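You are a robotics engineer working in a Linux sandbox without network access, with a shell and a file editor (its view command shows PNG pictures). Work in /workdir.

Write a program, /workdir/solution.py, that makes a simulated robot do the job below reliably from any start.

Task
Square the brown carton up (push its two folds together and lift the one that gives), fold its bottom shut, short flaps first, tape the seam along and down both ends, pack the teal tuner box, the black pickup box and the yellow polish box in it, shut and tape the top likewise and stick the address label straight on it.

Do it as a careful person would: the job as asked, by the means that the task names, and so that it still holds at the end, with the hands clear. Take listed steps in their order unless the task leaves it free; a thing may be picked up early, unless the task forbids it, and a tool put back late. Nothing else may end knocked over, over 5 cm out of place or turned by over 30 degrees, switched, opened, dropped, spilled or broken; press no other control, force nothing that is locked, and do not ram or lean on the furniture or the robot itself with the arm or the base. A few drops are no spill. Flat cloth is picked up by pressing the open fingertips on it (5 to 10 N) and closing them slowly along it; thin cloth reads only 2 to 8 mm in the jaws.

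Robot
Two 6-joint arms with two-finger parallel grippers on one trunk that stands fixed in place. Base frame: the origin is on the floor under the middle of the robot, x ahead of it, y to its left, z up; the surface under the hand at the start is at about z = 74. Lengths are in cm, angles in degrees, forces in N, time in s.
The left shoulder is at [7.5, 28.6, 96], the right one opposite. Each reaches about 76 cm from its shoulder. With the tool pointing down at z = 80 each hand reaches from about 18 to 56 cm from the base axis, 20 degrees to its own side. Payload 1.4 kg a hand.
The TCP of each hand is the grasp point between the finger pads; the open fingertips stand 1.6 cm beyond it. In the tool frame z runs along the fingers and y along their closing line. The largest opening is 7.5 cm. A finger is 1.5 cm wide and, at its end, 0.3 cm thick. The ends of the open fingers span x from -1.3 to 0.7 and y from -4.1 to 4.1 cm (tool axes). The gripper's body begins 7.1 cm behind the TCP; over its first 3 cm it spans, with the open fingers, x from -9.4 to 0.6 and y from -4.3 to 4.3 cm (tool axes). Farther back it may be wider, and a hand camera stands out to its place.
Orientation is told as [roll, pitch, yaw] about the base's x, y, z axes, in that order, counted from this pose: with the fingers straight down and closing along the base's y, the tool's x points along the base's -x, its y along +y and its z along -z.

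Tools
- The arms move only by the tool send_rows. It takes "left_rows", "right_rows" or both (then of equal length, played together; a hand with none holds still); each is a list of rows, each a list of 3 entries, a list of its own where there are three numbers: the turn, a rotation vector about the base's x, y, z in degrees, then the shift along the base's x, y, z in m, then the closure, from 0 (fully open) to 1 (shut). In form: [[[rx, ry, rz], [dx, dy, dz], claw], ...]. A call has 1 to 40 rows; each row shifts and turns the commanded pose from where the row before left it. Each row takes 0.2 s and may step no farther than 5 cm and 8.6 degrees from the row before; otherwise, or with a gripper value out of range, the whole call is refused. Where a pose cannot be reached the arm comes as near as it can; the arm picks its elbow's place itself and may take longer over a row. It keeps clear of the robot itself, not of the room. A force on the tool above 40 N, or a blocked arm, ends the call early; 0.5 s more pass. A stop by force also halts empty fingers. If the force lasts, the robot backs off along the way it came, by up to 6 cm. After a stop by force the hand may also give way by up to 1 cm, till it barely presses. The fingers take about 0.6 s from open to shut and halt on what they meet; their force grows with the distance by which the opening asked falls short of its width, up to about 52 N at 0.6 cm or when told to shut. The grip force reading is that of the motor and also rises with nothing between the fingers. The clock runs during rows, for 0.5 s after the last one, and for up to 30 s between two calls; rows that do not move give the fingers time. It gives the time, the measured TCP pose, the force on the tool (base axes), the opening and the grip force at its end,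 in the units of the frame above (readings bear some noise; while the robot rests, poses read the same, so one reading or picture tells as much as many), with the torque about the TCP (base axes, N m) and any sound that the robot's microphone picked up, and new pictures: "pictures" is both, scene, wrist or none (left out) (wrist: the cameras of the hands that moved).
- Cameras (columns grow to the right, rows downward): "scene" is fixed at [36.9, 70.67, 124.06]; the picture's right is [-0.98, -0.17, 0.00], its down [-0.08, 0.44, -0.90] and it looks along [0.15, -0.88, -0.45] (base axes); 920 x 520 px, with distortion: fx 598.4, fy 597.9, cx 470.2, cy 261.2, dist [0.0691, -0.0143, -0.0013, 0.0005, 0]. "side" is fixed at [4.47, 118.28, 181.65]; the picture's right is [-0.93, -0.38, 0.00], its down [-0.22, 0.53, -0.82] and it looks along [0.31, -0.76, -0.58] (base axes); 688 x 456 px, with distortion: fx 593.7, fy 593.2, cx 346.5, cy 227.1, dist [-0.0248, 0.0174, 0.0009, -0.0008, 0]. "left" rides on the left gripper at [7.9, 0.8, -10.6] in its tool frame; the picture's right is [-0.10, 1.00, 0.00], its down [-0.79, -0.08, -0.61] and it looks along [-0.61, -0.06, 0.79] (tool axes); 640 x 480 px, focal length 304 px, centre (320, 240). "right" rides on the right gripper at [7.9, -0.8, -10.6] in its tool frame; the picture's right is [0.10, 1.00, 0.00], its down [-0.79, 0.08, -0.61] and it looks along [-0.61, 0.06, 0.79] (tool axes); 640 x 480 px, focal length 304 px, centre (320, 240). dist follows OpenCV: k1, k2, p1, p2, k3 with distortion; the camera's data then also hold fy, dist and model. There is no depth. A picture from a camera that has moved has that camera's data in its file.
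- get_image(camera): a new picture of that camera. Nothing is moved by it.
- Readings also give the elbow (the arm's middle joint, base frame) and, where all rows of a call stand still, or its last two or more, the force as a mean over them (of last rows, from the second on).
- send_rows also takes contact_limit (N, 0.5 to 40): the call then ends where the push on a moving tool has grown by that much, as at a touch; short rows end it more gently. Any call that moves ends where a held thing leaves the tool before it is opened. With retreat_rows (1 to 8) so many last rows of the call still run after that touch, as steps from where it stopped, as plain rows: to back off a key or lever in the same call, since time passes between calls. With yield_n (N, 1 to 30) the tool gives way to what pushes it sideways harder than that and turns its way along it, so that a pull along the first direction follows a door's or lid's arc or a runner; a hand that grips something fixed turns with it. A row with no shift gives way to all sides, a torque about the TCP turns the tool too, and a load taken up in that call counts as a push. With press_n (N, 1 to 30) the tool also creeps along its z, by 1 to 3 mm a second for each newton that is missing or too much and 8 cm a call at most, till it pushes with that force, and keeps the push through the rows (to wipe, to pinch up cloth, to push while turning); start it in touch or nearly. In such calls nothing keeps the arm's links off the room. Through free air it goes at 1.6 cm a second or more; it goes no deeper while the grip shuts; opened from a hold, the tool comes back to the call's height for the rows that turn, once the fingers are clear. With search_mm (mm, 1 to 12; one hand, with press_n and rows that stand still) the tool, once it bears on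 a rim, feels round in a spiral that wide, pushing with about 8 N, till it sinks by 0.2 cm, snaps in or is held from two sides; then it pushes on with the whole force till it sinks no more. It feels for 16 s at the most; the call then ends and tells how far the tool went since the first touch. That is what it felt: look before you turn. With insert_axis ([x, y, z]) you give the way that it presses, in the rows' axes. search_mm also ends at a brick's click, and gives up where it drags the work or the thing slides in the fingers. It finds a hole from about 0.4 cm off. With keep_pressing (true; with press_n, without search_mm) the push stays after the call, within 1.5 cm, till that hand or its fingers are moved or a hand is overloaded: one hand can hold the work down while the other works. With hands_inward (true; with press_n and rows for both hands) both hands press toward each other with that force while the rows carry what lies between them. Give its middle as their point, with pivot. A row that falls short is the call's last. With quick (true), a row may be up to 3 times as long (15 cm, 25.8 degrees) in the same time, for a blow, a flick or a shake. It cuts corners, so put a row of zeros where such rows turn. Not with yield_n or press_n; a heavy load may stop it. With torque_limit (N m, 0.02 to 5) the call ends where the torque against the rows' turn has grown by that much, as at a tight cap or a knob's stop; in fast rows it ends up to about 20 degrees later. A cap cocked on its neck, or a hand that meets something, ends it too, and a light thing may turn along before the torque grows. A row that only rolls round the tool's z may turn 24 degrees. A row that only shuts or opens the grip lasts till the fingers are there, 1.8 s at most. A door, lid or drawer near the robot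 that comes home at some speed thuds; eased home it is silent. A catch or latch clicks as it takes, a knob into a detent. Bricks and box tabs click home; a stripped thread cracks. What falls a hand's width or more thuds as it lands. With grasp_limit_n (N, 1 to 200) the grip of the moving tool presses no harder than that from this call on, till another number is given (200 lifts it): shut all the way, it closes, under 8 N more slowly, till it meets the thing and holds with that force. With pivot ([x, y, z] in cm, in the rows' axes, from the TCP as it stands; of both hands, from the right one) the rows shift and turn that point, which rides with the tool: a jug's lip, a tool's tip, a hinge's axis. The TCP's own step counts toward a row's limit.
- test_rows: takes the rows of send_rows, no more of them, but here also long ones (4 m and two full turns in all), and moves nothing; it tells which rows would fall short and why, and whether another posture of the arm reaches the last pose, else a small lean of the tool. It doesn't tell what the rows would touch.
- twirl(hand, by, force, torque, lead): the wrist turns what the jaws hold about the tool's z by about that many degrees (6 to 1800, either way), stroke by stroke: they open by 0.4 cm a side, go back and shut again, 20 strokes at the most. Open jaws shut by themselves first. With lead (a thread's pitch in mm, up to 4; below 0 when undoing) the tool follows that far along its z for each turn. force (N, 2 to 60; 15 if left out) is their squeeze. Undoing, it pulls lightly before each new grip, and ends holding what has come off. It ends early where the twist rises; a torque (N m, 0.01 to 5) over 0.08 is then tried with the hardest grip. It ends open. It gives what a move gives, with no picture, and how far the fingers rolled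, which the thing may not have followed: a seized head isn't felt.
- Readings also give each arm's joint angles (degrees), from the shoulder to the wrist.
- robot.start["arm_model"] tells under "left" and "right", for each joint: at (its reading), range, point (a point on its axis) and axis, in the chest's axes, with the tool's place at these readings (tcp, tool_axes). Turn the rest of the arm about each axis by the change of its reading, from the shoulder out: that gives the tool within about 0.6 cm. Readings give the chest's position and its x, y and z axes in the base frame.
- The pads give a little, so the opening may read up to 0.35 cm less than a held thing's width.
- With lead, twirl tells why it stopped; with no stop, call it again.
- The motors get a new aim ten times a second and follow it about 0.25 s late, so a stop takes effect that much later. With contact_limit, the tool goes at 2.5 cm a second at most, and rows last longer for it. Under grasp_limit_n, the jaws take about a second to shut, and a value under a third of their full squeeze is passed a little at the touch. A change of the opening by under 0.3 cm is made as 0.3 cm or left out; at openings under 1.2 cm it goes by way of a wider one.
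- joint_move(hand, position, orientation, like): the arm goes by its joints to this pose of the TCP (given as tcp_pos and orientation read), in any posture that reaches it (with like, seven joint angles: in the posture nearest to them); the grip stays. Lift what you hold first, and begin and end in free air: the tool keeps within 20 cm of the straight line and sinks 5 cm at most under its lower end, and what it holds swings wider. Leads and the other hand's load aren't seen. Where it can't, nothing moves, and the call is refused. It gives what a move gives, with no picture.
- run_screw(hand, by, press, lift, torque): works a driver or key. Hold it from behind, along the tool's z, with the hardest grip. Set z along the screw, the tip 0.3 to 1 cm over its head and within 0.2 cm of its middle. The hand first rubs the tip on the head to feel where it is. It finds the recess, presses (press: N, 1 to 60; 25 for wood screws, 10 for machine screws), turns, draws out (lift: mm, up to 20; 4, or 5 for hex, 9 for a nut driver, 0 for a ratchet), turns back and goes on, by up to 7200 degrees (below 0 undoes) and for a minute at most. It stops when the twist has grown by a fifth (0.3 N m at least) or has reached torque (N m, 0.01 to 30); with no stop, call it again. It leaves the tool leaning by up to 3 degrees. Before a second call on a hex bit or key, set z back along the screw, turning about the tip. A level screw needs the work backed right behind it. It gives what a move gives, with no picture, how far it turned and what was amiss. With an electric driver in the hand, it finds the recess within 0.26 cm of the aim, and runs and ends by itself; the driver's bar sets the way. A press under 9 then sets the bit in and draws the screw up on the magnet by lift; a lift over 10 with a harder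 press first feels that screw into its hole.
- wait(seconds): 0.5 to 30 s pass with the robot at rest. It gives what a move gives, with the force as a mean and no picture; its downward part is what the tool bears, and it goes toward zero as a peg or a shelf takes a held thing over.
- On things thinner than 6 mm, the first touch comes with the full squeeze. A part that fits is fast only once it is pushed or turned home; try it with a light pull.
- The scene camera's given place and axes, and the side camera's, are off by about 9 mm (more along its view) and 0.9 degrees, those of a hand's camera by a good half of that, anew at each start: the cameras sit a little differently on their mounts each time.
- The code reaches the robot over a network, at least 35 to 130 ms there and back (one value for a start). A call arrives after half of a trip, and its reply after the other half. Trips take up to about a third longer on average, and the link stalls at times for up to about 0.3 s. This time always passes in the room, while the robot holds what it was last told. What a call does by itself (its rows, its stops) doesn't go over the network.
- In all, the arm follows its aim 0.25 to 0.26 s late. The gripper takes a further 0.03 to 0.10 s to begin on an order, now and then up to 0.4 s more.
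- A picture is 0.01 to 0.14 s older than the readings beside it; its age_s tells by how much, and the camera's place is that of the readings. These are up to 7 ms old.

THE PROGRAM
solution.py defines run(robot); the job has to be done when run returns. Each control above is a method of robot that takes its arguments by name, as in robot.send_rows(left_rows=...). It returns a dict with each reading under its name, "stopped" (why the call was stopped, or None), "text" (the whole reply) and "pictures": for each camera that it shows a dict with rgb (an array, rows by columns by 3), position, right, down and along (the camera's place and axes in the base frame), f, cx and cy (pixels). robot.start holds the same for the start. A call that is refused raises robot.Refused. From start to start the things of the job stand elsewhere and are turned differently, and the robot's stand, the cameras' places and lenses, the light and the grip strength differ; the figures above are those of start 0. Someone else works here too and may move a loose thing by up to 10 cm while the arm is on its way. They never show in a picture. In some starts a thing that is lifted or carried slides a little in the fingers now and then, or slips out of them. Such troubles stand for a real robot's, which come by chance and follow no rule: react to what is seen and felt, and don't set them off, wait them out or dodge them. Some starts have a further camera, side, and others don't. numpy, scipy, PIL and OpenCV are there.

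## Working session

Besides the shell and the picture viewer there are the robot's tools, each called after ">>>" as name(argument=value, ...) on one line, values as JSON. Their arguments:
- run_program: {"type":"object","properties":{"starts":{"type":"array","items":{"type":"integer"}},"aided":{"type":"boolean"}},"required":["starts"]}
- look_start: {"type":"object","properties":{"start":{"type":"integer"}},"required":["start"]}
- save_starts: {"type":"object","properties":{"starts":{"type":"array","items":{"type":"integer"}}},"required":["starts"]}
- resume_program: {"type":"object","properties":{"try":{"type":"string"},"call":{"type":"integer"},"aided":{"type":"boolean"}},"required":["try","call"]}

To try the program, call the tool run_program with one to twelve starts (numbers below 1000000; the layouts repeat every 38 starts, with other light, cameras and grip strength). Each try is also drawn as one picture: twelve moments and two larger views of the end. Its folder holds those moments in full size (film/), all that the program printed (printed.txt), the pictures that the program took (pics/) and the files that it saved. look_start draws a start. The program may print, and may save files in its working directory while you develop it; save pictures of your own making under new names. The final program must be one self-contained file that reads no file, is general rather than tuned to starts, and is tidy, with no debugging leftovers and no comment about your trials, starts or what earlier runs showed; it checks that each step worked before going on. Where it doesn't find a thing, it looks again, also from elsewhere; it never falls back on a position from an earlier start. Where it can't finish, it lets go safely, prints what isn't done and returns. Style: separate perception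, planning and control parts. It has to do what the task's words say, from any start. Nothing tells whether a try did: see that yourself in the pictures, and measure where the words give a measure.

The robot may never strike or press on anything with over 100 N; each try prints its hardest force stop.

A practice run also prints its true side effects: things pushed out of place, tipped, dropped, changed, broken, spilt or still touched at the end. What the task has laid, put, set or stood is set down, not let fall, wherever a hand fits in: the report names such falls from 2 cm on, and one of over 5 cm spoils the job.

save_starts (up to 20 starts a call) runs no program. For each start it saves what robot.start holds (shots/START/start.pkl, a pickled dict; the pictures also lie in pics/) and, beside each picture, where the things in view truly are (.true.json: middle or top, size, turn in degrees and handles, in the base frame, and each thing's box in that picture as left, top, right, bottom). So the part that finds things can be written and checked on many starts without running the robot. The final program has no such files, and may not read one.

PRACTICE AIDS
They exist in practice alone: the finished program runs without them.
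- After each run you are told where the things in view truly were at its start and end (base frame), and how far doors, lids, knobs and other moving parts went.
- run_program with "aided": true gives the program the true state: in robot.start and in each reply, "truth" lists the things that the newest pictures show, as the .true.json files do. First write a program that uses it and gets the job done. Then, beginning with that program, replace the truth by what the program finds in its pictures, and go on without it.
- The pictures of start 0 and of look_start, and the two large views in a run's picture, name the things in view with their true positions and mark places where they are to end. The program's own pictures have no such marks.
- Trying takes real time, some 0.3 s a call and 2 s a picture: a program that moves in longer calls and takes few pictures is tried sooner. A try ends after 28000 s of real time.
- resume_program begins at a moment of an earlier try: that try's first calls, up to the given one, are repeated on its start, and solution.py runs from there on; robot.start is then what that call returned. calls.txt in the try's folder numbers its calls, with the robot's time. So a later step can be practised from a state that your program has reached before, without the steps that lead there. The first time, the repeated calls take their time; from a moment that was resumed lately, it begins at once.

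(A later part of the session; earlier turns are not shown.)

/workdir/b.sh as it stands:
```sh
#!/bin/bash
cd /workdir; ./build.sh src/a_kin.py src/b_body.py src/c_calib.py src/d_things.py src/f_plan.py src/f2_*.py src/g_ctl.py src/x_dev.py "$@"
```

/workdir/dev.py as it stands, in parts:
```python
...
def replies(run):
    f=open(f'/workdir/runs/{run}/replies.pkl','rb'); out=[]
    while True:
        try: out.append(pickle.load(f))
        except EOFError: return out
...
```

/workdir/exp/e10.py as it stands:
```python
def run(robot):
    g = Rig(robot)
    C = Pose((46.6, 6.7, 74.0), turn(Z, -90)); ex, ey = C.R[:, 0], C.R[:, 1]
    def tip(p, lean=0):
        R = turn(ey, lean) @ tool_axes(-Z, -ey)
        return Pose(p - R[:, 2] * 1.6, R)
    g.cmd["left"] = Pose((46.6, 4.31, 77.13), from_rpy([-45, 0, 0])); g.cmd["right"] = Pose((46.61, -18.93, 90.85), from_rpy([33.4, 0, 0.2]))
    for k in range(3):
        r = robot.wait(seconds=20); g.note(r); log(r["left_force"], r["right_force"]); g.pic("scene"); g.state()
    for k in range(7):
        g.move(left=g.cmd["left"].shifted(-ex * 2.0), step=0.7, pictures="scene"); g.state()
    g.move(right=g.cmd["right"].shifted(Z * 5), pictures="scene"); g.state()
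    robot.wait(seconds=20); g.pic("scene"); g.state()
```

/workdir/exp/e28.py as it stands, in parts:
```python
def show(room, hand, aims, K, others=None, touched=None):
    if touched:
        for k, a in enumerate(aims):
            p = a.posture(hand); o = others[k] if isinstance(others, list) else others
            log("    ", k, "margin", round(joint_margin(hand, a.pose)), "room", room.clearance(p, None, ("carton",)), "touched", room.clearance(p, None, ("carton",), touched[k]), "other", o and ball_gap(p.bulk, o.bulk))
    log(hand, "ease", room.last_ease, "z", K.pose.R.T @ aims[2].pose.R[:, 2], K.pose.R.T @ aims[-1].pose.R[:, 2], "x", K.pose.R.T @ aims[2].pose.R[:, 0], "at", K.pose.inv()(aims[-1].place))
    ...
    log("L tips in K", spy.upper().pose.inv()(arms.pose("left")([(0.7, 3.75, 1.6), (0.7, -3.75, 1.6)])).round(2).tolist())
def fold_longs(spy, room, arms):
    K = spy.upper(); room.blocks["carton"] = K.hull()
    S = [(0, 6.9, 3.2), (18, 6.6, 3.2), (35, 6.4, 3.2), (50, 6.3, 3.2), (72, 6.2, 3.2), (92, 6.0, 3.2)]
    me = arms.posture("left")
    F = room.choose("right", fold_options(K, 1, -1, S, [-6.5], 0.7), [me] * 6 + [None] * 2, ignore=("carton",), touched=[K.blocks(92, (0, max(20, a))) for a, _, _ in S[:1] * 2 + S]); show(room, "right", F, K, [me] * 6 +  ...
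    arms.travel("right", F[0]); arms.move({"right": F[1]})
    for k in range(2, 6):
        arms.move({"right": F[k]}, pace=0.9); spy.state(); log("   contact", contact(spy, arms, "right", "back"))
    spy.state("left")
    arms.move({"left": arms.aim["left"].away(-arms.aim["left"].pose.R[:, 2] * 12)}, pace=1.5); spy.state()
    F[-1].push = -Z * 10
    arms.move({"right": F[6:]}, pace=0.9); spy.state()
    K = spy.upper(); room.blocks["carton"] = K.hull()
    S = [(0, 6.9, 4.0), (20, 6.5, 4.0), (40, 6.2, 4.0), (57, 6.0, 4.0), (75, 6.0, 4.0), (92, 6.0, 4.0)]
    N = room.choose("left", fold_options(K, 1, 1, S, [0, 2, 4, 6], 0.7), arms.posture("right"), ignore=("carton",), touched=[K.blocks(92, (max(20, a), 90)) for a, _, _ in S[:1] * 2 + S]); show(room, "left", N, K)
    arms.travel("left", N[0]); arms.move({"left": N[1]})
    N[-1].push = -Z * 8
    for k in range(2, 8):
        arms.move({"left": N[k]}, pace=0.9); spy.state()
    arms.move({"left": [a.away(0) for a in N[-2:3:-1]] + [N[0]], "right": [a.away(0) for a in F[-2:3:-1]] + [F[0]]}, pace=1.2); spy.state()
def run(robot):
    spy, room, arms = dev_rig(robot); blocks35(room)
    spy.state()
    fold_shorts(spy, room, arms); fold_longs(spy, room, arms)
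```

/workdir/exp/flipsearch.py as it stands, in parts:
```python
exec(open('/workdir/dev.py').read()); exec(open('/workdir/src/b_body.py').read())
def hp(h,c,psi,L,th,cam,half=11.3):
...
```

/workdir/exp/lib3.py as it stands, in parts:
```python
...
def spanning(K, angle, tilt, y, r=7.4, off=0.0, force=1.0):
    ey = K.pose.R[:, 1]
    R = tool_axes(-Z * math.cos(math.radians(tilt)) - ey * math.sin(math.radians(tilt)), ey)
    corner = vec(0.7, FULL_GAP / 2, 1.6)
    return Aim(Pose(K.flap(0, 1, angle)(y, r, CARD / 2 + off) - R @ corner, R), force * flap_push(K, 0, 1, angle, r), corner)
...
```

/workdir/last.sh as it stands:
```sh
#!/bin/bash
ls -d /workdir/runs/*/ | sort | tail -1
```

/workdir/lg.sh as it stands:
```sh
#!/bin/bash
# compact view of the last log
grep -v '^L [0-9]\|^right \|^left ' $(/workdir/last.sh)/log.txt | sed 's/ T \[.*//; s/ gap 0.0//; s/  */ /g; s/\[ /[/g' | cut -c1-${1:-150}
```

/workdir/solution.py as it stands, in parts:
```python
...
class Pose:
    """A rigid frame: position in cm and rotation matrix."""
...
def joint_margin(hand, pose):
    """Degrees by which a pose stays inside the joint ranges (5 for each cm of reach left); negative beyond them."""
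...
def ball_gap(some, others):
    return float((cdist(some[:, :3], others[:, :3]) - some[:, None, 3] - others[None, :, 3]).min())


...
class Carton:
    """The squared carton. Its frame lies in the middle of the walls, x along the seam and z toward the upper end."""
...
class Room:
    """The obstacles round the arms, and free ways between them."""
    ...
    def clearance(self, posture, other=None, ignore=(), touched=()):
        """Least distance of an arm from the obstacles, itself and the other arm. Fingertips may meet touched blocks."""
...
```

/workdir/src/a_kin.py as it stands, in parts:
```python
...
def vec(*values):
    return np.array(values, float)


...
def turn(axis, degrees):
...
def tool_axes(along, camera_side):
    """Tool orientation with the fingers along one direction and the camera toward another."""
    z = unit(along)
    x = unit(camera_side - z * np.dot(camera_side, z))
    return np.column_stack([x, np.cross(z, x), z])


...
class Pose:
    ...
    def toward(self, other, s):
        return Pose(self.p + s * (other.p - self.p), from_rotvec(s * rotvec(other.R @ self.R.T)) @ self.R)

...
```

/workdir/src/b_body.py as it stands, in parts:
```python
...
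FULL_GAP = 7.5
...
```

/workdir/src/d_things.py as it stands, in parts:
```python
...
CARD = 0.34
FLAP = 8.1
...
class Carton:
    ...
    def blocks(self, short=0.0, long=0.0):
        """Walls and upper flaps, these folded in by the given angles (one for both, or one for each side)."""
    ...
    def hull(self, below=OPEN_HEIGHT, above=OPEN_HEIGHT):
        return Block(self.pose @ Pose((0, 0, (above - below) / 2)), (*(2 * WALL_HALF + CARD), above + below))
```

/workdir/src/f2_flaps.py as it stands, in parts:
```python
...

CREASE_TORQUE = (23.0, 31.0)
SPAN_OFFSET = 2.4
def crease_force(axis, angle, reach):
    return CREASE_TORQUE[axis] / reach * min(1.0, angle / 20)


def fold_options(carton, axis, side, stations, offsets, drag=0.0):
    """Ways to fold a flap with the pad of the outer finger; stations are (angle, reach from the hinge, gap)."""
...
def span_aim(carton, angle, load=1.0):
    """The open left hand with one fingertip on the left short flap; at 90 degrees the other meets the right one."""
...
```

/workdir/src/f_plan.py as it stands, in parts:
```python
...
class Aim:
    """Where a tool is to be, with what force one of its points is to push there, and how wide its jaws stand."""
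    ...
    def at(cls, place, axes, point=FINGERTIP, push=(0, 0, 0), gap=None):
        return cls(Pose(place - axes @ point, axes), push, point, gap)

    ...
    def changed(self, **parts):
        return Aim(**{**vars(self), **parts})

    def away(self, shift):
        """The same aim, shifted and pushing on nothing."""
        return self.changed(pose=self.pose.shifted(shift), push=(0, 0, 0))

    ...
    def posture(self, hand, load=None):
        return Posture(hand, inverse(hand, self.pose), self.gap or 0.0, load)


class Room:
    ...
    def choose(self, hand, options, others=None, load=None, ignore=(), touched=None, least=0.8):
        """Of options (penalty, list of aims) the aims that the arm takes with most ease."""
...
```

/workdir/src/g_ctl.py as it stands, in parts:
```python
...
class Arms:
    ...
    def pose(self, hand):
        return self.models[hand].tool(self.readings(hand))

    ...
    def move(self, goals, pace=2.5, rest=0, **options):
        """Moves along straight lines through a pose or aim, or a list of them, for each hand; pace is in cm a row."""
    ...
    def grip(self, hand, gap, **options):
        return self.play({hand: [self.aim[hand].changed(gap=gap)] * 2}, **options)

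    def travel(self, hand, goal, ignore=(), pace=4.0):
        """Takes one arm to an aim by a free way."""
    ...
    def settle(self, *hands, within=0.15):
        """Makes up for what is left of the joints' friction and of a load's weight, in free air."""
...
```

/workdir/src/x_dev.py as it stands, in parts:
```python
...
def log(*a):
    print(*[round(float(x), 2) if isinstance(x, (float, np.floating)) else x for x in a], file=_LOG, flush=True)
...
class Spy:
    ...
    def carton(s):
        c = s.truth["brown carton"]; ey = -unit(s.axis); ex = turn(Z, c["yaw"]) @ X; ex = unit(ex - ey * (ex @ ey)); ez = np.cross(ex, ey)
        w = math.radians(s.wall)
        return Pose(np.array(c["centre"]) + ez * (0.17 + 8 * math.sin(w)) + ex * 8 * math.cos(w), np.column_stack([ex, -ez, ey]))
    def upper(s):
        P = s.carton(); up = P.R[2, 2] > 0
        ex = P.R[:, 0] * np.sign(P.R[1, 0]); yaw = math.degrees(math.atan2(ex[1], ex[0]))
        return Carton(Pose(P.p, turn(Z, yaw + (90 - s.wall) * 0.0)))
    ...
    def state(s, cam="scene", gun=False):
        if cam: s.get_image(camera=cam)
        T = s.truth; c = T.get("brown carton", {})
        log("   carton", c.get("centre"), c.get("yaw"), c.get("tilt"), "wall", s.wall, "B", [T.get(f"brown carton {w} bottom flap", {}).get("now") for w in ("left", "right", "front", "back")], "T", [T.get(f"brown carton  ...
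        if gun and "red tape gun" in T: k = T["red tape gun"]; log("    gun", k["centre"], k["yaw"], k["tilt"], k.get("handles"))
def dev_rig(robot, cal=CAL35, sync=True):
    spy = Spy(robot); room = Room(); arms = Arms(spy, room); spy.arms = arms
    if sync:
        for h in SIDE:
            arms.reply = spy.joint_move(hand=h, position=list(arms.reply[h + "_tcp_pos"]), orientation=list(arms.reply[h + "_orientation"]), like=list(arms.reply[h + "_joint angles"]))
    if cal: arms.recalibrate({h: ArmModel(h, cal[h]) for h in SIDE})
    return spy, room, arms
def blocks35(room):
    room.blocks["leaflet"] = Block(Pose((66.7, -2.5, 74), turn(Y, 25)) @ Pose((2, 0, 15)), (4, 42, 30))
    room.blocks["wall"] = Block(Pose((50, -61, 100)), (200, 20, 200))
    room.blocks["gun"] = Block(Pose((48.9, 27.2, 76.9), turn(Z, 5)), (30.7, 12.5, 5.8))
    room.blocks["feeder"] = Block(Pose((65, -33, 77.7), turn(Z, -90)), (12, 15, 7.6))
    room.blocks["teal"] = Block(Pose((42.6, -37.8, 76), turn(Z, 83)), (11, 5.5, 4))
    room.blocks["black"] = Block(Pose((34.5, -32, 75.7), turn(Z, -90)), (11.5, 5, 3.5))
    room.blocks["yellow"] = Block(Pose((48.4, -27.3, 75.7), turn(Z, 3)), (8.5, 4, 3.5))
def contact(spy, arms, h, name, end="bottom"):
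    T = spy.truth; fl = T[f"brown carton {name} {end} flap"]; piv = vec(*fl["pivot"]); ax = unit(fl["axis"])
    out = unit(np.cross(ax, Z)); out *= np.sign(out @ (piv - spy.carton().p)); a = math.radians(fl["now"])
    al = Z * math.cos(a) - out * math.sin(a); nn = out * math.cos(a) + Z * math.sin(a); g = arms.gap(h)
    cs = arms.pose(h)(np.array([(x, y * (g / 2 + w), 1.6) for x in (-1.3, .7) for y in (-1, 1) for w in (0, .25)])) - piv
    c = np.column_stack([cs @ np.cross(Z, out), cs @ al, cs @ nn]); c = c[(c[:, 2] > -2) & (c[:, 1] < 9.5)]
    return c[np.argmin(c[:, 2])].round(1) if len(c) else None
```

```bash
cd /workdir
cat >> src/f2_flaps.py <<'EOF'


def pinch_options(carton, angles):
    """Ways for the right hand to take the far long flap by its corner and turn it."""
    seam = carton.pose.R[:, 0]
    for tilt in range(30, 81, 10):
        aims = []
        for angle in angles:
            flap = carton.flap(1, -1, angle)
            axes = turn(flap.R[:, 2], tilt) @ tool_axes(-flap.R[:, 1], -seam)
            aims.append(Aim.at(flap(0, 6.6, 0) - seam * 9.4, axes, vec(-0.3, 0, 0.3), gap=0.0))
        around = aims[0].changed(gap=3.0)
        yield abs(tilt - 55) / 100, [around.away(-around.pose.R[:, 2] * 4.5), around] + aims


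def plough_options(carton, angles):
    """Ways for the open left hand to turn the near long flap: with the slope of its fins, then with its fingertips."""
    seam, out = carton.pose.R[:, 0], carton.pose.R[:, 1]
    tip = vec(-1.3, 0, 1.6)
    for offset, lean in itertools.product((0, 2, 4), (15, 5, -5)):
        axes = turn(seam, lean) @ tool_axes(-Z, out)
        aims = []
        for angle in angles:
            flap = carton.flap(1, 1, angle)
            slid = 1.5 + angle / 45
            if angle < 36 + lean:
                point, reach = tip - slid * vec(0.6, 0, 0.8), FLAP
            else:
                point, reach = tip, FLAP - slid
            slope = math.radians(max(angle, 36 + lean) + 12)
            way = -out * math.cos(slope) - Z * math.sin(slope)
            push = way * crease_force(1, angle, reach) / (-way @ flap.R[:, 2])
            aims.append(Aim.at(flap(0, reach, CARD / 2) + seam * offset, axes, point, push, FULL_GAP))
        yield offset / 10 + (15 - lean) / 30, [aims[0].away(Z * 3.5 + out), aims[0].away(out + Z * 0.3)] + aims
EOF
python3 - <<'EOF'
s=open('/workdir/exp/e28.py').read()
a=s.index('def fold_longs'); 
open('/workdir/exp/lib5.py','w').write(s[:a]+'''def without(blocks, k): return blocks[:k] + blocks[k + 1:]
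def fold_longs(spy, room, arms):
    K = spy.upper(); room.blocks["carton"] = K.hull()
    A = (0, 18, 35, 50, 66); me = arms.posture("left")
    tf = [without(K.blocks(92, (0, a)), 7) for a in (0, 0) + A]
    F = room.choose("right", pinch_options(K, A), [me] * 5 + [None] * 2, ignore=("carton",), touched=tf); show(room, "right", F, K, [me] * 5 + [None] * 2, tf)
    arms.travel("right", F[0]); arms.move({"right": F[1]}, pace=1.2); arms.settle("right"); arms.grip("right", 0); spy.state()
    arms.move({"right": F[3:5]}, pace=1.0); spy.state()
    arms.move({"left": arms.aim["left"].away(-arms.aim["left"].pose.R[:, 2] * 12)}, pace=2); spy.state()
    arms.move({"right": F[5:]}, pace=1.0); spy.state()
    K = spy.upper(); room.blocks["carton"] = K.hull()
    B = (0, 12, 24, 38, 52, 70)
    tn = [without(K.blocks(92, (a, 66)), 5) for a in (0, 0) + B]
    N = room.choose("left", plough_options(K, B), arms.posture("right"), ignore=("carton",), touched=tn); show(room, "left", N, K, arms.posture("right"), tn)
    arms.travel("left", N[0]); arms.move({"left": N[1]}, pace=1.2)
    for k in range(2, 8):
        arms.move({"left": N[k]}, pace=0.7); spy.state(None)
    spy.state()
    arms.move({"left": [N[5].away(0), N[5].away(Z * 7)], "right": [F[5], F[5].toward(F[4], 0.7)]}, pace=1.2); spy.state()
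    arms.grip("right", 3); arms.move({"right": arms.aim["right"].away(-arms.aim["right"].pose.R[:, 2] * 5)}); spy.state()
''')
open('/workdir/exp/e29.py','w').write('''def run(robot):
    spy, room, arms = dev_rig(robot, sync=False); blocks35(room)
    spy.state(); arms.aim["left"] = arms.aim["left"].changed(point=vec(0.7, 0, 1.6))
    fold_longs(spy, room, arms)
''')
EOF
./b.sh exp/lib5.py exp/e29.py; python3 mock.py runs/050_start35 20 && cat /tmp/mock/log.txt | cut -c1-170 | grep -v '^#\|carton'
```

```text
  File "/workdir/mock.py", line 36, in <module>
    t = time.time(); R = Robot(); G['run'](R); print('mock ok; robot time', round(R.r['t'] - r['t']), 'cpu', round(time.time() - t))
                                  ~~~~~~~~^^^
  File "/workdir/solution.py", line 948, in run
    fold_longs(spy, room, arms)
    ~~~~~~~~~~^^^^^^^^^^^^^^^^^
  File "/workdir/solution.py", line 938, in fold_longs
    N = room.choose("left", plough_options(K, B), arms.posture("right"), ignore=("carton",), touched=tn); show(room, "left", N, K, arms.posture("right"), tn)
  File "/workdir/solution.py", line 553, in choose
    raise Trouble(f"the {hand} hand has no room to work")
<run_path>.Trouble: the left hand has no room to work
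```

```bash
cd /workdir; cat /tmp/mock/log.txt | cut -c1-170 | head -12; cat > /tmp/p2.py <<'EOF'
import runpy,sys
G=runpy.run_path('/workdir/solution.py'); globals().update(G)
room=Room(); K=Carton(Pose((42,.4,87.2),turn(Z,40)))
B = (0, 12, 24, 38, 52, 70)
tn = [without(K.blocks(92, (a, 66)), 5) for a in (0, 0) + B]
for pen,aims in pinch_options(K,(66,)):
    if abs(pen-0.05)<1e-6: Rp=aims[-1].posture("right")
for pen,aims in plough_options(K,B):
    print(round(pen,2),[ (round(joint_margin("left",a.pose)), round(room.clearance(a.posture("left"),None,(),t),1), round(ball_gap(a.posture("left").bulk,Rp.bulk),1)) for a,t in zip(aims,tn)])
EOF
python3 /tmp/p2.py
```

```text
   carton [37.3, 7.1, 87.1] -141.0 90 wall 87.6 B [93.1, 92.9, -1.5, -1.5] T [1.2, -0.0, 0.3, 0.4]
     0 margin 16 room 8.79 touched 8.79 other 7.75
     1 margin 21 room 11.76 touched 7.19 other 5.11
     2 margin 21 room 11.76 touched 7.06 other 6.28
     3 margin 18 room 11.6 touched 6.52 other 4.56
     4 margin 15 room 10.9 touched 5.34 other 3.79
     5 margin 13 room 8.29 touched 3.96 other None
     6 margin 9 room 4.79 touched 2.86 other None
right ease 1.94 z [ 0.98  0.   -0.17] [ 0.98 -0.16 -0.07] x [-0.17  0.   -0.98] at [-9.4  -2.14  7.78]
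#2 t126 r tip [ 37.6  -13.72  99.39] [ -2. -80.  41.] F [ 0. -0. -2.] gap 3.0 
#3 t128 r tip [ 41.06 -10.86  98.74] [  1. -80.  38.] F [ 0. -0. -2.] gap 3.0 
#4 t129 r tip [ 41.03 -10.9   98.62] [  0. -80.  39.] F [ 0. -0. -2.] gap 3.0 Traceback (most recent call last):
  File "/tmp/p2.py", line 9, in <module>
    print(round(pen,2),[ (round(joint_margin("left",a.pose)), round(room.clearance(a.posture("left"),None,(),t),1), round(ball_gap(a.posture("left").bulk,Rp.bulk),1)) for a,t in zip(aims,tn)])
                                                                                   ~~~~~~~~~^^^^^^^^
  File "/workdir/solution.py", line 508, in posture
    return Posture(hand, inverse(hand, self.pose), self.gap or 0.0, load)
  File "/workdir/solution.py", line 201, in __init__
    shoulder, elbow, wrist, centre, self.tool = arm_points(hand, q)
                                                ~~~~~~~~~~^^^^^^^^^
  File "/workdir/solution.py", line 117, in arm_points
    heading = turn(Z, -s * q[0])
                           ~^^^
TypeError: 'NoneType' object is not subscriptable
```

```bash
cd /workdir; sed -i 's/for a,t in zip(aims,tn)\])/if joint_margin("left",a.pose)>-80 else None for a,t in zip(aims,tn)])/' /tmp/p2.py; python3 /tmp/p2.py
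```

```text
0.0 [None, None, None, None, None, None, None, None]
0.33 [(-23, 1.0, 6.6), (-11, 3.9, 5.3), (-12, 3.5, 5.2), (-16, 2.5, 5.1), (-22, 1.1, 5.0), None, None, None]
0.67 [(-4, 5.9, 6.5), (5, 8.5, 5.5), (4, 8.4, 5.3), (3, 8.0, 5.1), (3, 7.8, 4.9), (3, 7.7, 4.4), (5, 6.5, 4.0), (8, 4.5, 3.6)]
0.2 [None, None, None, None, None, None, None, None]
0.53 [(-26, 0.9, 8.3), (-12, 3.9, 7.2), (-13, 3.4, 7.1), (-18, 2.2, 7.0), None, None, None, None]
0.87 [(-5, 5.9, 8.3), (4, 8.6, 7.3), (4, 8.4, 7.2), (2, 8.0, 7.0), (2, 7.7, 6.7), (2, 7.7, 6.3), (3, 6.5, 5.9), (7, 4.5, 5.5)]
0.4 [None, None, None, None, None, None, None, None]
0.73 [None, (-13, 3.9, 9.0), (-15, 3.3, 9.0), (-22, 1.7, 8.9), None, None, None, None]
1.07 [(-6, 5.9, 10.1), (3, 8.6, 9.2), (3, 8.4, 9.1), (1, 7.9, 8.9), (0, 7.6, 8.6), (0, 7.6, 8.2), (2, 6.5, 7.8), (5, 4.5, 7.5)]
```

```bash
cd /workdir; python3 - <<'EOF'
s=open('/workdir/exp/lib5.py').read()
a=s.index('    B = (0, 12'); b=s.index('    arms.grip("right", 3)')
s=s[:a]+'''    S = [(0, 6.7, 3.6), (12, 6.5, 3.6), (24, 6.3, 3.6), (38, 6.1, 3.6), (54, 5.9, 3.6), (72, 5.8, 3.6)]
    tn = [K.blocks(92, (max(20, a), 66)) for a, _, _ in S[:1] * 2 + S]
    N = room.choose("left", fold_options(K, 1, 1, S, [-3, -1, 1], 0.6), arms.posture("right"), ignore=("carton",), touched=tn); show(room, "left", N, K, arms.posture("right"), tn)
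    arms.travel("left", N[0]); arms.move({"left": N[1]}, pace=1.2); arms.settle("left")
    for k in range(2, 8):
        arms.move({"left": N[k], "right": F[-1].changed(push=-N[k].push * vec(1, 1, 0) * 0.8 - Z * 6)}, pace=0.7); spy.state(None); log("   contact", contact(spy, arms, "left", "front"))
    spy.state()
    arms.move({"left": [N[5].away(0), N[5].away(Z * 5 + K.pose.R[:, 1] * 2)], "right": [F[5], F[5].toward(F[4], 0.7)]}, pace=1.2); spy.state()
'''+s[b:]
open('/workdir/exp/lib5.py','w').write(s)
s=open('/workdir/src/f2_flaps.py').read()
s=s[:s.index('\n\ndef plough_options')]
open('/workdir/src/f2_flaps.py','w').write(s)
EOF
./b.sh exp/lib5.py exp/e29.py; python3 mock.py runs/050_start35 20 && cat /tmp/mock/log.txt | cut -c1-170 | grep -v '^#\|carton\|contact'
```

```text
mock ok; robot time 35 cpu 3
     0 margin 16 room 8.79 touched 8.79 other 7.75
     1 margin 21 room 11.76 touched 7.19 other 5.11
     2 margin 21 room 11.76 touched 7.06 other 6.28
     3 margin 18 room 11.6 touched 6.52 other 4.56
     4 margin 15 room 10.9 touched 5.34 other 3.79
     5 margin 13 room 8.29 touched 3.96 other None
     6 margin 9 room 4.79 touched 2.86 other None
right ease 1.94 z [ 0.98  0.   -0.17] [ 0.98 -0.16 -0.07] x [-0.17  0.   -0.98] at [-9.4  -2.14  7.78]
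     0 margin 25 room 16.86 touched 10.0 other 9.8
     1 margin 33 room 16.86 touched 6.8 other 8.75
     2 margin 33 room 17.13 touched 6.28 other 8.22
     3 margin 33 room 16.93 touched 5.7 other 7.55
     4 margin 34 room 16.8 touched 4.45 other 6.68
     5 margin 35 room 16.72 touched 5.29 other 5.6
     6 margin 38 room 16.7 touched 5.72 other 4.54
     7 margin 40 room 16.66 touched 5.79 other 3.36
left ease 3.52 z [-0.   -0.41 -0.91] [-0.   -0.41 -0.91] x [-1. -0.  0.] at [-3.    2.71  7.05]
```

```bash
cd /workdir; cat > exp/e29.py <<'EOF'
def run(robot):
    spy, room, arms = dev_rig(robot); blocks35(room)
    spy.state(); arms.move({"left": span_aim(spy.upper(), 93).changed(push=-Z * 6)})
    fold_longs(spy, room, arms)
EOF
./b.sh exp/lib5.py exp/e29.py; python3 mock.py runs/050_start35 20
```

```text
mock ok; robot time 35 cpu 3
```

>>> resume_program(try="runs/050_start35", call=98, aided=true)

```text
start 35: the program ran to its end; ended at 159 s after 30 calls; force stops 0; side effects: none; picture: runs/051_start35/film.png
truly, at the start (base frame, cm): brown carton middle [46.5, 5.5, 74.2], turned -90.0 degrees; teal tuner box middle [42.6, -37.8, 76.0], turned 83.0 degrees; brown carton inside top [42.0, 5.5, 82.3], turned -90.0 degrees; black pickup box middle [34.5, -32.0, 75.7], turned -90.0 degrees; yellow polish box middle [48.4, -27.3, 75.7], turned 3.0 degrees; address label middle [63.5, -33.0, 81.5], turned -90.0 degrees; brown carton front bottom flap middle [37.4, 5.5, 74.2], turned to 0.0 degrees (shut 90.0, open 0.0); brown carton left bottom flap middle [37.8, 8.5, 74.8], turned to 0.0 degrees (shut 90.0, open 0.0); brown carton back bottom flap middle [37.4, -10.5, 75.1], turned to 0.0 degrees (shut 90.0, open 0.0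); brown carton left wall middle [46.5, 8.5, 74.8], turned to 2.0 degrees (shut 90.0, open 0.0); brown carton back wall middle [46.5, -10.5, 75.1], turned to 178.0 degrees (shut 90.0, open 0.0); brown carton back top flap middle [55.6, -10.5, 75.1], turned to 0.0 degrees (shut 90.0, open 0.0); brown carton left top flap middle [55.2, 8.5, 74.8], turned to 0.0 degrees (shut 90.0, open 0.0); brown carton front top flap middle [55.6, 5.5, 74.2], turned to 0.0 degrees (shut 90.0, open 0.0); red tape gun middle [48.9, 27.2, 76.9], turned 5.0 degrees; label feeder middle [66.1, -33.0, 77.7], turned -90.0 degrees
truly, at the end (base frame, cm): brown carton middle [36.7, 7.3, 87.1], turned -140.0 degrees; teal tuner box middle [42.6, -37.8, 76.0], turned 83.0 degrees; brown carton inside top [42.0, 1.0, 91.6], turned -140.0 degrees; black pickup box middle [34.5, -32.0, 75.7], turned -90.0 degrees; yellow polish box middle [48.5, -28.6, 75.7], turned -1.0 degrees; address label middle [63.5, -33.0, 81.5], turned -90.0 degrees; brown carton front bottom flap middle [36.8, 7.2, 96.3], turned to 1.4 degrees (shut 90.0, open 0.0); brown carton right bottom flap middle [36.4, -3.8, 92.0], turned to 87.8 degrees (shut 90.0, open 0.0); brown carton right wall middle [33.2, -6.3, 87.1], turned to 88.3 degrees (shut 90.0, open 0.0); brown carton back bottom flap middle [45.3, -3.8, 95.5], turned to 35.7 degrees (shut 90.0, open 0.0); brown carton left bottom flap middle [47.2, 5.5, 92.3], turned to 83.5 degrees (shut 90.0, open 0.0); brown carton back wall middle [46.8, -5.6, 87.1], turned to 91.7 degrees (shut 90.0, open 0.0); brown carton right top flap middle [33.2, -6.3, 78.4], turned to -0.0 degrees (shut 90.0, open 0.0); brown carton left wall middle [50.4, 8.0, 87.1], turned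 to 88.3 degrees (shut 90.0, open 0.0); brown carton back top flap middle [46.8, -5.5, 78.0], turned to 0.8 degrees (shut 90.0, open 0.0); brown carton front top flap middle [36.7, 7.4, 78.0], turned to -1.1 degrees (shut 90.0, open 0.0)
truly, parts that move: brown carton front bottom flap turns from 90 (shut) to 0 (open) degrees: 0 at the start, -1.6 to 12.3 on the way, 1.4 at the end; brown carton left bottom flap turns from 90 (shut) to 0 (open) degrees: 0 at the start, 0 to 94.1 on the way, 83.5 at the end; brown carton back bottom flap turns from 90 (shut) to 0 (open) degrees: 0 at the start, -1.8 to 67.3 on the way, 35.7 at the end; brown carton left wall turns from 90 (shut) to 0 (open) degrees: 2 at the start, 2 to 88.5 on the way, 88.3 at the end; brown carton back wall turns from 90 (shut) to 0 (open) degrees: 178 at the start, 91.5 to 178 on the way, 91.7 at the end; brown carton back top flap turns from 90 (shut) to 0 (open) degrees: 0 at the start, 0 to 5.7 on the way, 0.8 at the end; brown carton left top flap turns from 90 (shut) to 0 (open) degrees: 0 at the start, 0 to 1.2 on the way, 1.2 at the end; brown carton front top flap turns from 90 (shut) to 0 (open) degrees: 0 at the start, -3.9 to 1.8 on the way, -1.1 at the end
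```

```bash
cd /workdir; ./lg.sh | grep -v margin
```

```text
 carton [37.3, 7.0, 87.1] -141.0 90 wall 87.6 B [92.5, 92.4, -1.5, -1.5]
#4 t122 l tip [41.15 1.73 91.96] [0. -28. -51.] F [4. 0. 6.] gap 7.49 
#5 t129 r tip [37.4 -13.63 99.33] [0. -80. 39.] F [-1. -1. 1.] gap 3.02 
#6 t130 r tip [40.82 -10.95 98.47] [-0. -80. 39.] F [-3. -2. -1.] gap 3.02 
#7 t131 r tip [41.06 -10.97 98.73] [-1. -80. 39.] F [-0. 0. -2.] gap 3.02 
#8 t132 r tip [41.06 -10.98 98.69] [0. -80. 39.] F [1. 0. -2.] gap 3.02 
#9 t133 r tip [41.2 -11.21 98.65] [-2. -80. 40.] F [0. 0. -0.] gap 0.26 
 carton [37.2, 7.2, 87.1] -141.0 90 wall 88.2 B [93.3, 93.2, -1.4, 0.0]
#11 t136 r tip [38.87 -8.27 97.61] [-76. -55. 111.] F [-0. -1. 4.] gap 0.26 
 carton [37.1, 7.2, 87.2] -142.0 90 wall 88.3 B [94.1, 93.4, -1.4, 33.4]
#13 t138 l tip [37.59 5.95 102.72] [0. -28. -51.] F [-1. -0. -3.] gap 7.49 
 carton [36.9, 7.3, 87.2] -141.0 90 wall 88.3 B [82.9, 87.8, -1.4, 33.3]
#15 t142 r tip [37.5 -6.31 95.18] [-86. -25. 118.] F [1. -1. 4.] gap 0.26 
 carton [36.8, 7.5, 87.2] -140.0 90 wall 88.2 B [87.3, 89.0, -1.4, 64.1]
#17 t147 l tip [34.37 5.21 103.44] [-24. 0. 40.] F [0. 0. 1.] gap 3.6 
#18 t148 l tip [34.47 5.21 99.82] [-24. 0. 40.] F [4. -1. 2.] gap 3.6 
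#19 t149 l tip [35.24 4.27 99.75] [-24. 0. 40.] F [-2. 3. -1.] gap 3.6 
#19 t149 r tip [37.49 -6.4 94.72] [-86. -24. 118.] F [-0. 2. 6.] gap 0.26 
 carton [36.9, 7.4, 87.2] -141.0 90 wall 88.1 B [87.5, 89.0, -1.4, 65.8]
 contact [4.3 6.8 0.1]
#20 t150 l tip [36.23 3.15 99.53] [-24. -0. 40.] F [1. 0. 2.] gap 3.6 
#20 t150 r tip [37.43 -6.22 94.76] [-86. -23. 119.] F [2. -2. 2.] gap 0.26 
 carton [36.9, 7.4, 87.2] -141.0 90 wall 88.1 B [87.5, 89.0, 5.4, 66.1]
 contact [4.2 6.7 -0.6]
#21 t151 l tip [36.62 2.55 98.68] [-23. -0. 40.] F [-6. 5. 1.] gap 3.62 
#21 t151 r tip [37.37 -6.32 94.74] [-86. -23. 118.] F [3. -1. 6.] gap 0.26 
 carton [37.0, 7.3, 87.2] -141.0 90 wall 88.1 B [87.5, 89.1, 11.5, 66.2]
 contact [4.3 6. -0.6]
#22 t152 l tip [36.79 2.24 97.47] [-21. -0. 39.] F [-7. 6. 2.] gap 3.62 
#22 t152 r tip [37.53 -6.58 94.74] [-85. -23. 117.] F [4. -2. 2.] gap 0.26 
 carton [37.3, 6.9, 87.1] -142.0 90 wall 88.3 B [87.6, 89.0, 12.3, 66.5]
 contact [4.3 4.9 -0.7]
#23 t153 l tip [36.81 2.08 95.95] [-19. 0. 39.] F [-4. 5. 7.] gap 3.62 
#23 t153 r tip [37.68 -7.01 94.68] [-85. -23. 116.] F [2. -4. 7.] gap 0.26 
 carton [37.7, 6.5, 87.1] -143.0 90 wall 88.4 B [87.6, 89.0, 10.5, 66.7]
 contact [4.4 3.3 -0.7]
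#24 t154 l tip [36.88 1.87 94.05] [-17. -0. 39.] F [-3. 5. 6.] gap 3.65 
#24 t154 r tip [37.82 -7.48 94.58] [-85. -22. 115.] F [1. -5. 7.] gap 0.26 
 carton [38.2, 5.9, 87.1] -145.0 90 wall 88.5 B [87.7, 88.9, 5.4, 67.2]
 contact [4.5 1.4 -0.7]
 carton [38.2, 5.9, 87.1] -145.0 90 wall 88.5 B [87.7, 88.9, 5.2, 67.3]
#26 t157 l tip [36.36 2.95 102.79] [-24. -0. 40.] F [-1. -0. -3.] gap 3.6 
#26 t157 r tip [38.65 -7.87 97.26] [-78. -49. 114.] F [0. 1. -1.] gap 0.26 
 carton [36.8, 7.3, 87.2] -140.0 90 wall 88.4 B [84.3, 88.0, 1.4, 39.4]
#28 t158 r tip [38.67 -7.85 97.36] [-78. -49. 114.] F [1. 1. -2.] gap 2.95 
#29 t159 r tip [34.46 -10.55 97.82] [-78. -49. 113.] F [2. 1. -1.] gap 2.95 
 carton [36.7, 7.3, 87.1] -140.0 90 wall 88.3 B [83.5, 87.8, 1.4, 35.7]
```

```bash
cd /workdir; cat > /tmp/p3.py <<'EOF'
exec(open('/workdir/dev.py').read())
R=turn(Z,40)
for n,r,t in replies('051_start35'):
    print(n,[t[f"brown carton {w} bottom flap"]["now"] for w in("front","back")],'R',R.T@np.array(r['right_force']),R.T@np.array(r['right_wrist_torque']),'L',R.T@np.array(r['left_force']),R.T@np.array(r['left_wrist_torque']))
for w in ("front","left","back","right"): print(t[f"brown carton {w} bottom flap"])
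print(t["brown carton"])
EOF
python3 /tmp/p3.py
```

```text
4 [-1.5, -1.5] R [-1.59 -0.49 -1.7 ] [ 0.02 -0.06  0.  ] L [ 3.32 -2.26  6.3 ] [ 0.01  0.   -0.13]
5 [-1.4, -1.5] R [-1.74 -0.37  1.1 ] [0.04 0.05 0.02] L [ 1.95 -0.33  6.  ] [ 0.04 -0.01 -0.04]
6 [-1.4, -1.5] R [-3.1   0.51 -1.  ] [0.01 0.04 0.06] L [ 2.73 -0.33  5.9 ] [ 0.05 -0.06 -0.06]
7 [-1.4, -1.5] R [-0.15  0.13 -1.6 ] [-0.02  0.01  0.  ] L [ 1.68 -0.49  5.3 ] [ 0.    0.   -0.05]
8 [-1.4, -1.5] R [ 0.61 -0.51 -2.4 ] [-0.04 -0.06  0.06] L [ 2.39 -1.35  5.1 ] [ 0.04 -0.02 -0.02]
9 [-1.4, 0.0] R [ 0.   0.  -0.3] [-0.05 -0.01 -0.04] L [ 1.7  -0.77  4.1 ] [ 0.05 -0.   -0.05]
11 [-1.4, 33.4] R [-0.53 -0.47  4.1 ] [ 0.3   0.52 -0.11] L [0.9  0.29 4.1 ] [ 0.05 -0.08  0.04]
13 [-1.4, 33.3] R [-0.92 -0.79  4.3 ] [0.3  0.31 0.05] L [-0.74  0.36 -2.8 ] [-0.04 -0.02  0.01]
15 [-1.4, 64.1] R [-0.36 -1.52  4.3 ] [0.23 0.3  0.05] L [-0.21 -0.09 -1.6 ] [-0.02  0.02  0.02]
17 [-1.4, 64.3] R [-0.3  -0.66  3.  ] [0.16 0.14 0.1 ] L [ 0.58 -0.09  1.  ] [ 0.04 -0.01  0.03]
18 [-1.4, 64.4] R [-1.04 -0.3   3.  ] [0.2  0.2  0.04] L [ 1.78 -3.32  1.7 ] [ 0.07 -0.01  0.  ]
19 [-1.4, 65.8] R [0.99 1.65 5.8 ] [-0.05  0.11 -0.11] L [ 0.23  3.85 -1.1 ] [ 0.01  0.   -0.01]
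20 [5.4, 66.1] R [ 0.5  -2.51  2.3 ] [0.05 0.01 0.06] L [ 1.11 -0.54  2.2 ] [ 0.11  0.01 -0.02]
21 [11.5, 66.2] R [ 1.43 -2.5   5.5 ] [-0.02  0.01 -0.02] L [-1.39  7.83  1.3 ] [ 0.06 -0.01 -0.03]
22 [12.3, 66.5] R [ 1.78 -4.1   2.5 ] [-0.05 -0.01  0.  ] L [-1.51  9.1   2.5 ] [ 0.12 -0.04 -0.06]
23 [10.5, 66.7] R [-0.73 -4.61  6.7 ] [-0.09  0.03  0.12] L [-0.07  6.45  7.4 ] [ 0.23  0.08 -0.11]
24 [5.4, 67.2] R [-1.88 -4.42  6.8 ] [-0.1   0.15 -0.16] L [1.35 5.65 6.1 ] [ 0.27  0.12 -0.07]
26 [1.4, 39.4] R [ 0.69  0.2  -0.6 ] [-0.01 -0.09  0.05] L [-0.86  0.07 -2.6 ] [-0.04 -0.07  0.02]
28 [1.4, 35.7] R [ 1.64 -0.07 -1.8 ] [-0.01 -0.09 -0.02] L [ 0.01 -0.92 -1.2 ] [-0.01 -0.02 -0.01]
29 [1.4, 35.7] R [ 2.49 -0.92 -0.6 ] [-0.02 -0.04  0.03] L [-0.21 -0.09 -1.3 ] [-0.03 -0.07  0.02]
{'name': 'brown carton front bottom flap', 'centre': [36.8, 7.2, 96.3], 'handles': [[39.6, 9.4, 99.5]], 'moves': 'turns', 'axis': [0.77, 0.64, 0.0], 'pivot': [36.7, 7.3, 92.2], 'now': 1.4, 'shut_open': [90.0, 0.0]}
{'name': 'brown carton left bottom flap', 'centre': [47.2, 5.5, 92.3], 'handles': [[46.3, 1.5, 92.6]], 'moves': 'turns', 'axis': [0.61, -0.79, 0.0], 'pivot': [50.4, 8.0, 91.8], 'now': 83.5, 'shut_open': [90.0, 0.0]}
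{'name': 'brown carton back bottom flap', 'centre': [45.3, -3.8, 95.5], 'handles': [[41.4, -4.6, 98.1]], 'moves': 'turns', 'axis': [-0.77, -0.64, 0.0], 'pivot': [46.8, -5.6, 92.2], 'now': 35.7, 'shut_open': [90.0, 0.0]}
{'name': 'brown carton right bottom flap', 'centre': [36.4, -3.8, 92.0], 'handles': [[37.3, 0.2, 92.1]], 'moves': 'turns', 'axis': [-0.61, 0.79, 0.0], 'pivot': [33.2, -6.3, 91.8], 'now': 87.8, 'shut_open': [90.0, 0.0]}
{'name': 'brown carton', 'centre': [36.7, 7.3, 87.1], 'size': [22.0, 10.1, 0.4], 'yaw': -140.0, 'tilt': 90, 'foot_top_z': [82.1, 92.2]}
```

```bash
cd /workdir; python3 - <<'EOF'
s=open('/workdir/src/f2_flaps.py').read()
s=s.replace("CREASE_TORQUE = (23.0, 31.0)","CREASE_TORQUE = (31.0, 46.0)").replace("/ reach * min(1.0, angle / 20)","/ reach * np.interp(angle, (0, 11, 60), (0, 1, 0.8))")
open('/workdir/src/f2_flaps.py','w').write(s)
s=open('/workdir/exp/lib5.py').read()
s=s.replace("S = [(0, 6.7, 3.6), (12, 6.5, 3.6), (24, 6.3, 3.6), (38, 6.1, 3.6), (54, 5.9, 3.6), (72, 5.8, 3.6)]","S = [(0, 6.9, 3.6), (12, 6.9, 3.6), (24, 6.8, 3.6), (38, 6.6, 3.6), (54, 6.4, 3.6), (72, 6.2, 3.6)]")
s=s.replace("[-3, -1, 1], 0.6)","[-5.5, -4, -2.5], 0.3)").replace("vec(1, 1, 0) * 0.8 - Z * 6","vec(1, 1, 0) * 0.9 - Z * 7")
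open('/workdir/exp/lib5.py','w').write(s)
EOF
./b.sh exp/lib5.py exp/e29.py; python3 mock.py runs/050_start35 20 && grep ease /tmp/mock/log.txt
```

```text
mock ok; robot time 36 cpu 4
right ease 1.94 z [ 0.98  0.   -0.17] [ 0.98 -0.16 -0.07] x [-0.17  0.   -0.98] at [-9.4  -2.14  7.78]
left ease 3.54 z [-0.   -0.41 -0.91] [-0.   -0.41 -0.91] x [-1. -0.  0.] at [-2.5   2.33  7.18]
```

```bash
cd /workdir; sed -i 's/\[-5.5, -4, -2.5\], 0.3/[-5], 0.3/' exp/lib5.py; ./b.sh exp/lib5.py exp/e29.py; python3 mock.py runs/050_start35 20 && grep ease /tmp/mock/log.txt
```

```text
mock ok; robot time 36 cpu 1
right ease 1.94 z [ 0.98  0.   -0.17] [ 0.98 -0.16 -0.07] x [-0.17  0.   -0.98] at [-9.4  -2.14  7.78]
left ease 3.0 z [-0.41 -0.37 -0.83] [-0.41 -0.65 -0.64] x [ 0.91 -0.17 -0.37] at [-5.    2.33  7.18]
```

>>> resume_program(try="runs/050_start35", call=98, aided=true)

```text
start 35: the program ran to its end; ended at 159 s after 31 calls; force stops 0; side effects: none; picture: runs/052_start35/film.png
truly, at the start (base frame, cm): brown carton middle [46.5, 5.5, 74.2], turned -90.0 degrees; teal tuner box middle [42.6, -37.8, 76.0], turned 83.0 degrees; brown carton inside top [42.0, 5.5, 82.3], turned -90.0 degrees; black pickup box middle [34.5, -32.0, 75.7], turned -90.0 degrees; yellow polish box middle [48.4, -27.3, 75.7], turned 3.0 degrees; address label middle [63.5, -33.0, 81.5], turned -90.0 degrees; brown carton front bottom flap middle [37.4, 5.5, 74.2], turned to 0.0 degrees (shut 90.0, open 0.0); brown carton left bottom flap middle [37.8, 8.5, 74.8], turned to 0.0 degrees (shut 90.0, open 0.0); brown carton back bottom flap middle [37.4, -10.5, 75.1], turned to 0.0 degrees (shut 90.0, open 0.0); brown carton left wall middle [46.5, 8.5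, 74.8], turned to 2.0 degrees (shut 90.0, open 0.0); brown carton back wall middle [46.5, -10.5, 75.1], turned to 178.0 degrees (shut 90.0, open 0.0); brown carton back top flap middle [55.6, -10.5, 75.1], turned to 0.0 degrees (shut 90.0, open 0.0); brown carton left top flap middle [55.2, 8.5, 74.8], turned to 0.0 degrees (shut 90.0, open 0.0); brown carton front top flap middle [55.6, 5.5, 74.2], turned to 0.0 degrees (shut 90.0, open 0.0); red tape gun middle [48.9, 27.2, 76.9], turned 5.0 degrees; label feeder middle [66.1, -33.0, 77.7], turned -90.0 degrees
truly, at the end (base frame, cm): brown carton middle [36.7, 7.2, 87.1], turned -141.0 degrees; teal tuner box middle [42.6, -37.8, 76.0], turned 83.0 degrees; black pickup box middle [34.5, -32.0, 75.7], turned -90.0 degrees; yellow polish box middle [48.5, -28.6, 75.7], turned -1.0 degrees; address label middle [63.5, -33.0, 81.5], turned -90.0 degrees; brown carton right bottom flap middle [36.2, -3.8, 92.0], turned to 87.2 degrees (shut 90.0, open 0.0); brown carton front bottom flap middle [37.4, 6.3, 96.1], turned to 16.5 degrees (shut 90.0, open 0.0); brown carton right wall middle [33.0, -6.3, 87.1], turned to 88.9 degrees (shut 90.0, open 0.0); brown carton back bottom flap middle [45.2, -3.8, 95.5], turned to 36.4 degrees (shut 90.0, open 0.0); brown carton back wall middle [46.8, -5.7, 87.1], turned to 91.1 degrees (shut 90.0, open 0.0); brown carton left bottom flap middle [47.2, 5.3, 92.2], turned to 84.3 degrees (shut 90.0, open 0.0); brown carton right top flap middle [33.0, -6.3, 78.4], turned to -0.0 degrees (shut 90.0, open 0.0); brown carton back top flap middle [46.8, -5.7, 78.0], turned to 0.1 degrees (shut 90.0, open 0.0); brown carton left wall middle [50.4, 7.8, 87.1], turned to 88.9 degrees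 (shut 90.0, open 0.0); brown carton front top flap middle [36.7, 7.1, 78.0], turned to 1.6 degrees (shut 90.0, open 0.0); brown carton left top flap middle [50.3, 7.8, 78.4], turned to 1.2 degrees (shut 90.0, open 0.0)
truly, parts that move: brown carton front bottom flap turns from 90 (shut) to 0 (open) degrees: 0 at the start, -1.5 to 39.7 on the way, 16.5 at the end; brown carton left bottom flap turns from 90 (shut) to 0 (open) degrees: 0 at the start, 0 to 93.7 on the way, 84.3 at the end; brown carton back bottom flap turns from 90 (shut) to 0 (open) degrees: 0 at the start, -1.5 to 68.6 on the way, 36.4 at the end; brown carton left wall turns from 90 (shut) to 0 (open) degrees: 2 at the start, 2 to 88.9 on the way, 88.9 at the end; brown carton back wall turns from 90 (shut) to 0 (open) degrees: 178 at the start, 91.1 to 178 on the way, 91.1 at the end; brown carton back top flap turns from 90 (shut) to 0 (open) degrees: 0 at the start, -0.1 to 7.8 on the way, 0.1 at the end; brown carton left top flap turns from 90 (shut) to 0 (open) degrees: 0 at the start, 0 to 1.2 on the way, 1.2 at the end; brown carton front top flap turns from 90 (shut) to 0 (open) degrees: 0 at the start, -9.5 to 1.8 on the way, 1.6 at the end
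```

```bash
cd /workdir; ./lg.sh | grep -v margin | tail -32
```

```text
#19 t148 l tip [32.68 4.11 100.41] [-36. -0. 39.] F [2. 0. 2.] gap 3.6 
#20 t149 l tip [33.49 3.12 100.34] [-36. 0. 39.] F [-2. 2. -2.] gap 3.6 
#20 t149 r tip [37.27 -6.47 94.67] [-86. -23. 118.] F [1. 2. 7.] gap 0.26 
 carton [36.8, 7.4, 87.2] -141.0 90 wall 87.6 B [87.2, 89.1, -1.4, 65.8]
 contact [6.3 7. 0. ]
#21 t150 l tip [34.55 1.86 100.4 ] [-40. -0. 39.] F [-3. 4. 2.] gap 3.6 
#21 t150 r tip [37.14 -6.16 94.68] [-85. -23. 119.] F [0. -2. 8.] gap 0.26 
 carton [36.6, 7.4, 87.1] -141.0 90 wall 87.8 B [87.4, 89.1, 8.6, 66.2]
 contact [4.1 7.2 -0.5]
#22 t151 l tip [34.67 1.59 99.03] [-41. -0. 39.] F [-1. 4. 3.] gap 3.62 
#22 t151 r tip [37.24 -6.27 94.61] [-85. -23. 119.] F [2. -4. 7.] gap 0.26 
 carton [36.8, 7.3, 87.1] -141.0 90 wall 87.8 B [87.4, 89.1, 11.4, 66.8]
 contact [4.3 5.9 -0.6]
#23 t152 l tip [34.87 1.15 97.56] [-43. 0. 39.] F [-4. 6. 6.] gap 3.62 
#23 t152 r tip [37.38 -6.66 94.58] [-85. -23. 118.] F [5. -4. 6.] gap 0.26 
 carton [37.3, 6.9, 87.1] -142.0 90 wall 87.9 B [87.5, 89.1, 15.1, 66.8]
 contact [6.5 4.5 -0.6]
#24 t153 l tip [35.69 -0.28 97.32] [-50. 0. 37.] F [-7. 14. 16.] gap 3.82 
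#24 t153 r tip [37.81 -8.06 94.53] [-85. -22. 114.] F [9. -10. 5.] gap 0.26 
 carton [38.5, 5.2, 87.1] -146.0 90 wall 88.9 B [87.9, 88.7, 17.1, 67.5]
 contact [6.4 4.2 -0.7]
#25 t154 l tip [36.56 -1.76 96.9 ] [-59. 1. 37.] F [-2. 4. 8.] gap 3.55 
#25 t154 r tip [37.93 -8.66 94.42] [-85. -21. 112.] F [0. -5. 4.] gap 0.26 
 carton [38.8, 4.6, 87.1] -148.0 90 wall 88.9 B [88.0, 88.8, 39.5, 68.6]
 contact [6.4 4.3 -0.6]
 carton [38.8, 4.6, 87.1] -148.0 90 wall 88.9 B [88.0, 88.8, 39.7, 68.6]
#27 t157 l tip [34.63 1.61 104.01] [-47. -0. 39.] F [-0. -0. -2.] gap 3.6 
#27 t157 r tip [38.61 -7.87 97.13] [-78. -49. 113.] F [0. -0. -0.] gap 0.26 
 carton [36.7, 7.2, 87.1] -141.0 90 wall 88.8 B [84.9, 87.5, 16.7, 39.8]
#29 t158 r tip [38.51 -7.77 96.94] [-78. -49. 113.] F [-1. 1. 1.] gap 2.95 
#30 t159 r tip [34.27 -10.44 97.5 ] [-77. -49. 113.] F [1. 1. 0.] gap 2.95 
 carton [36.7, 7.2, 87.1] -141.0 90 wall 88.9 B [84.3, 87.2, 16.5, 36.4]
```

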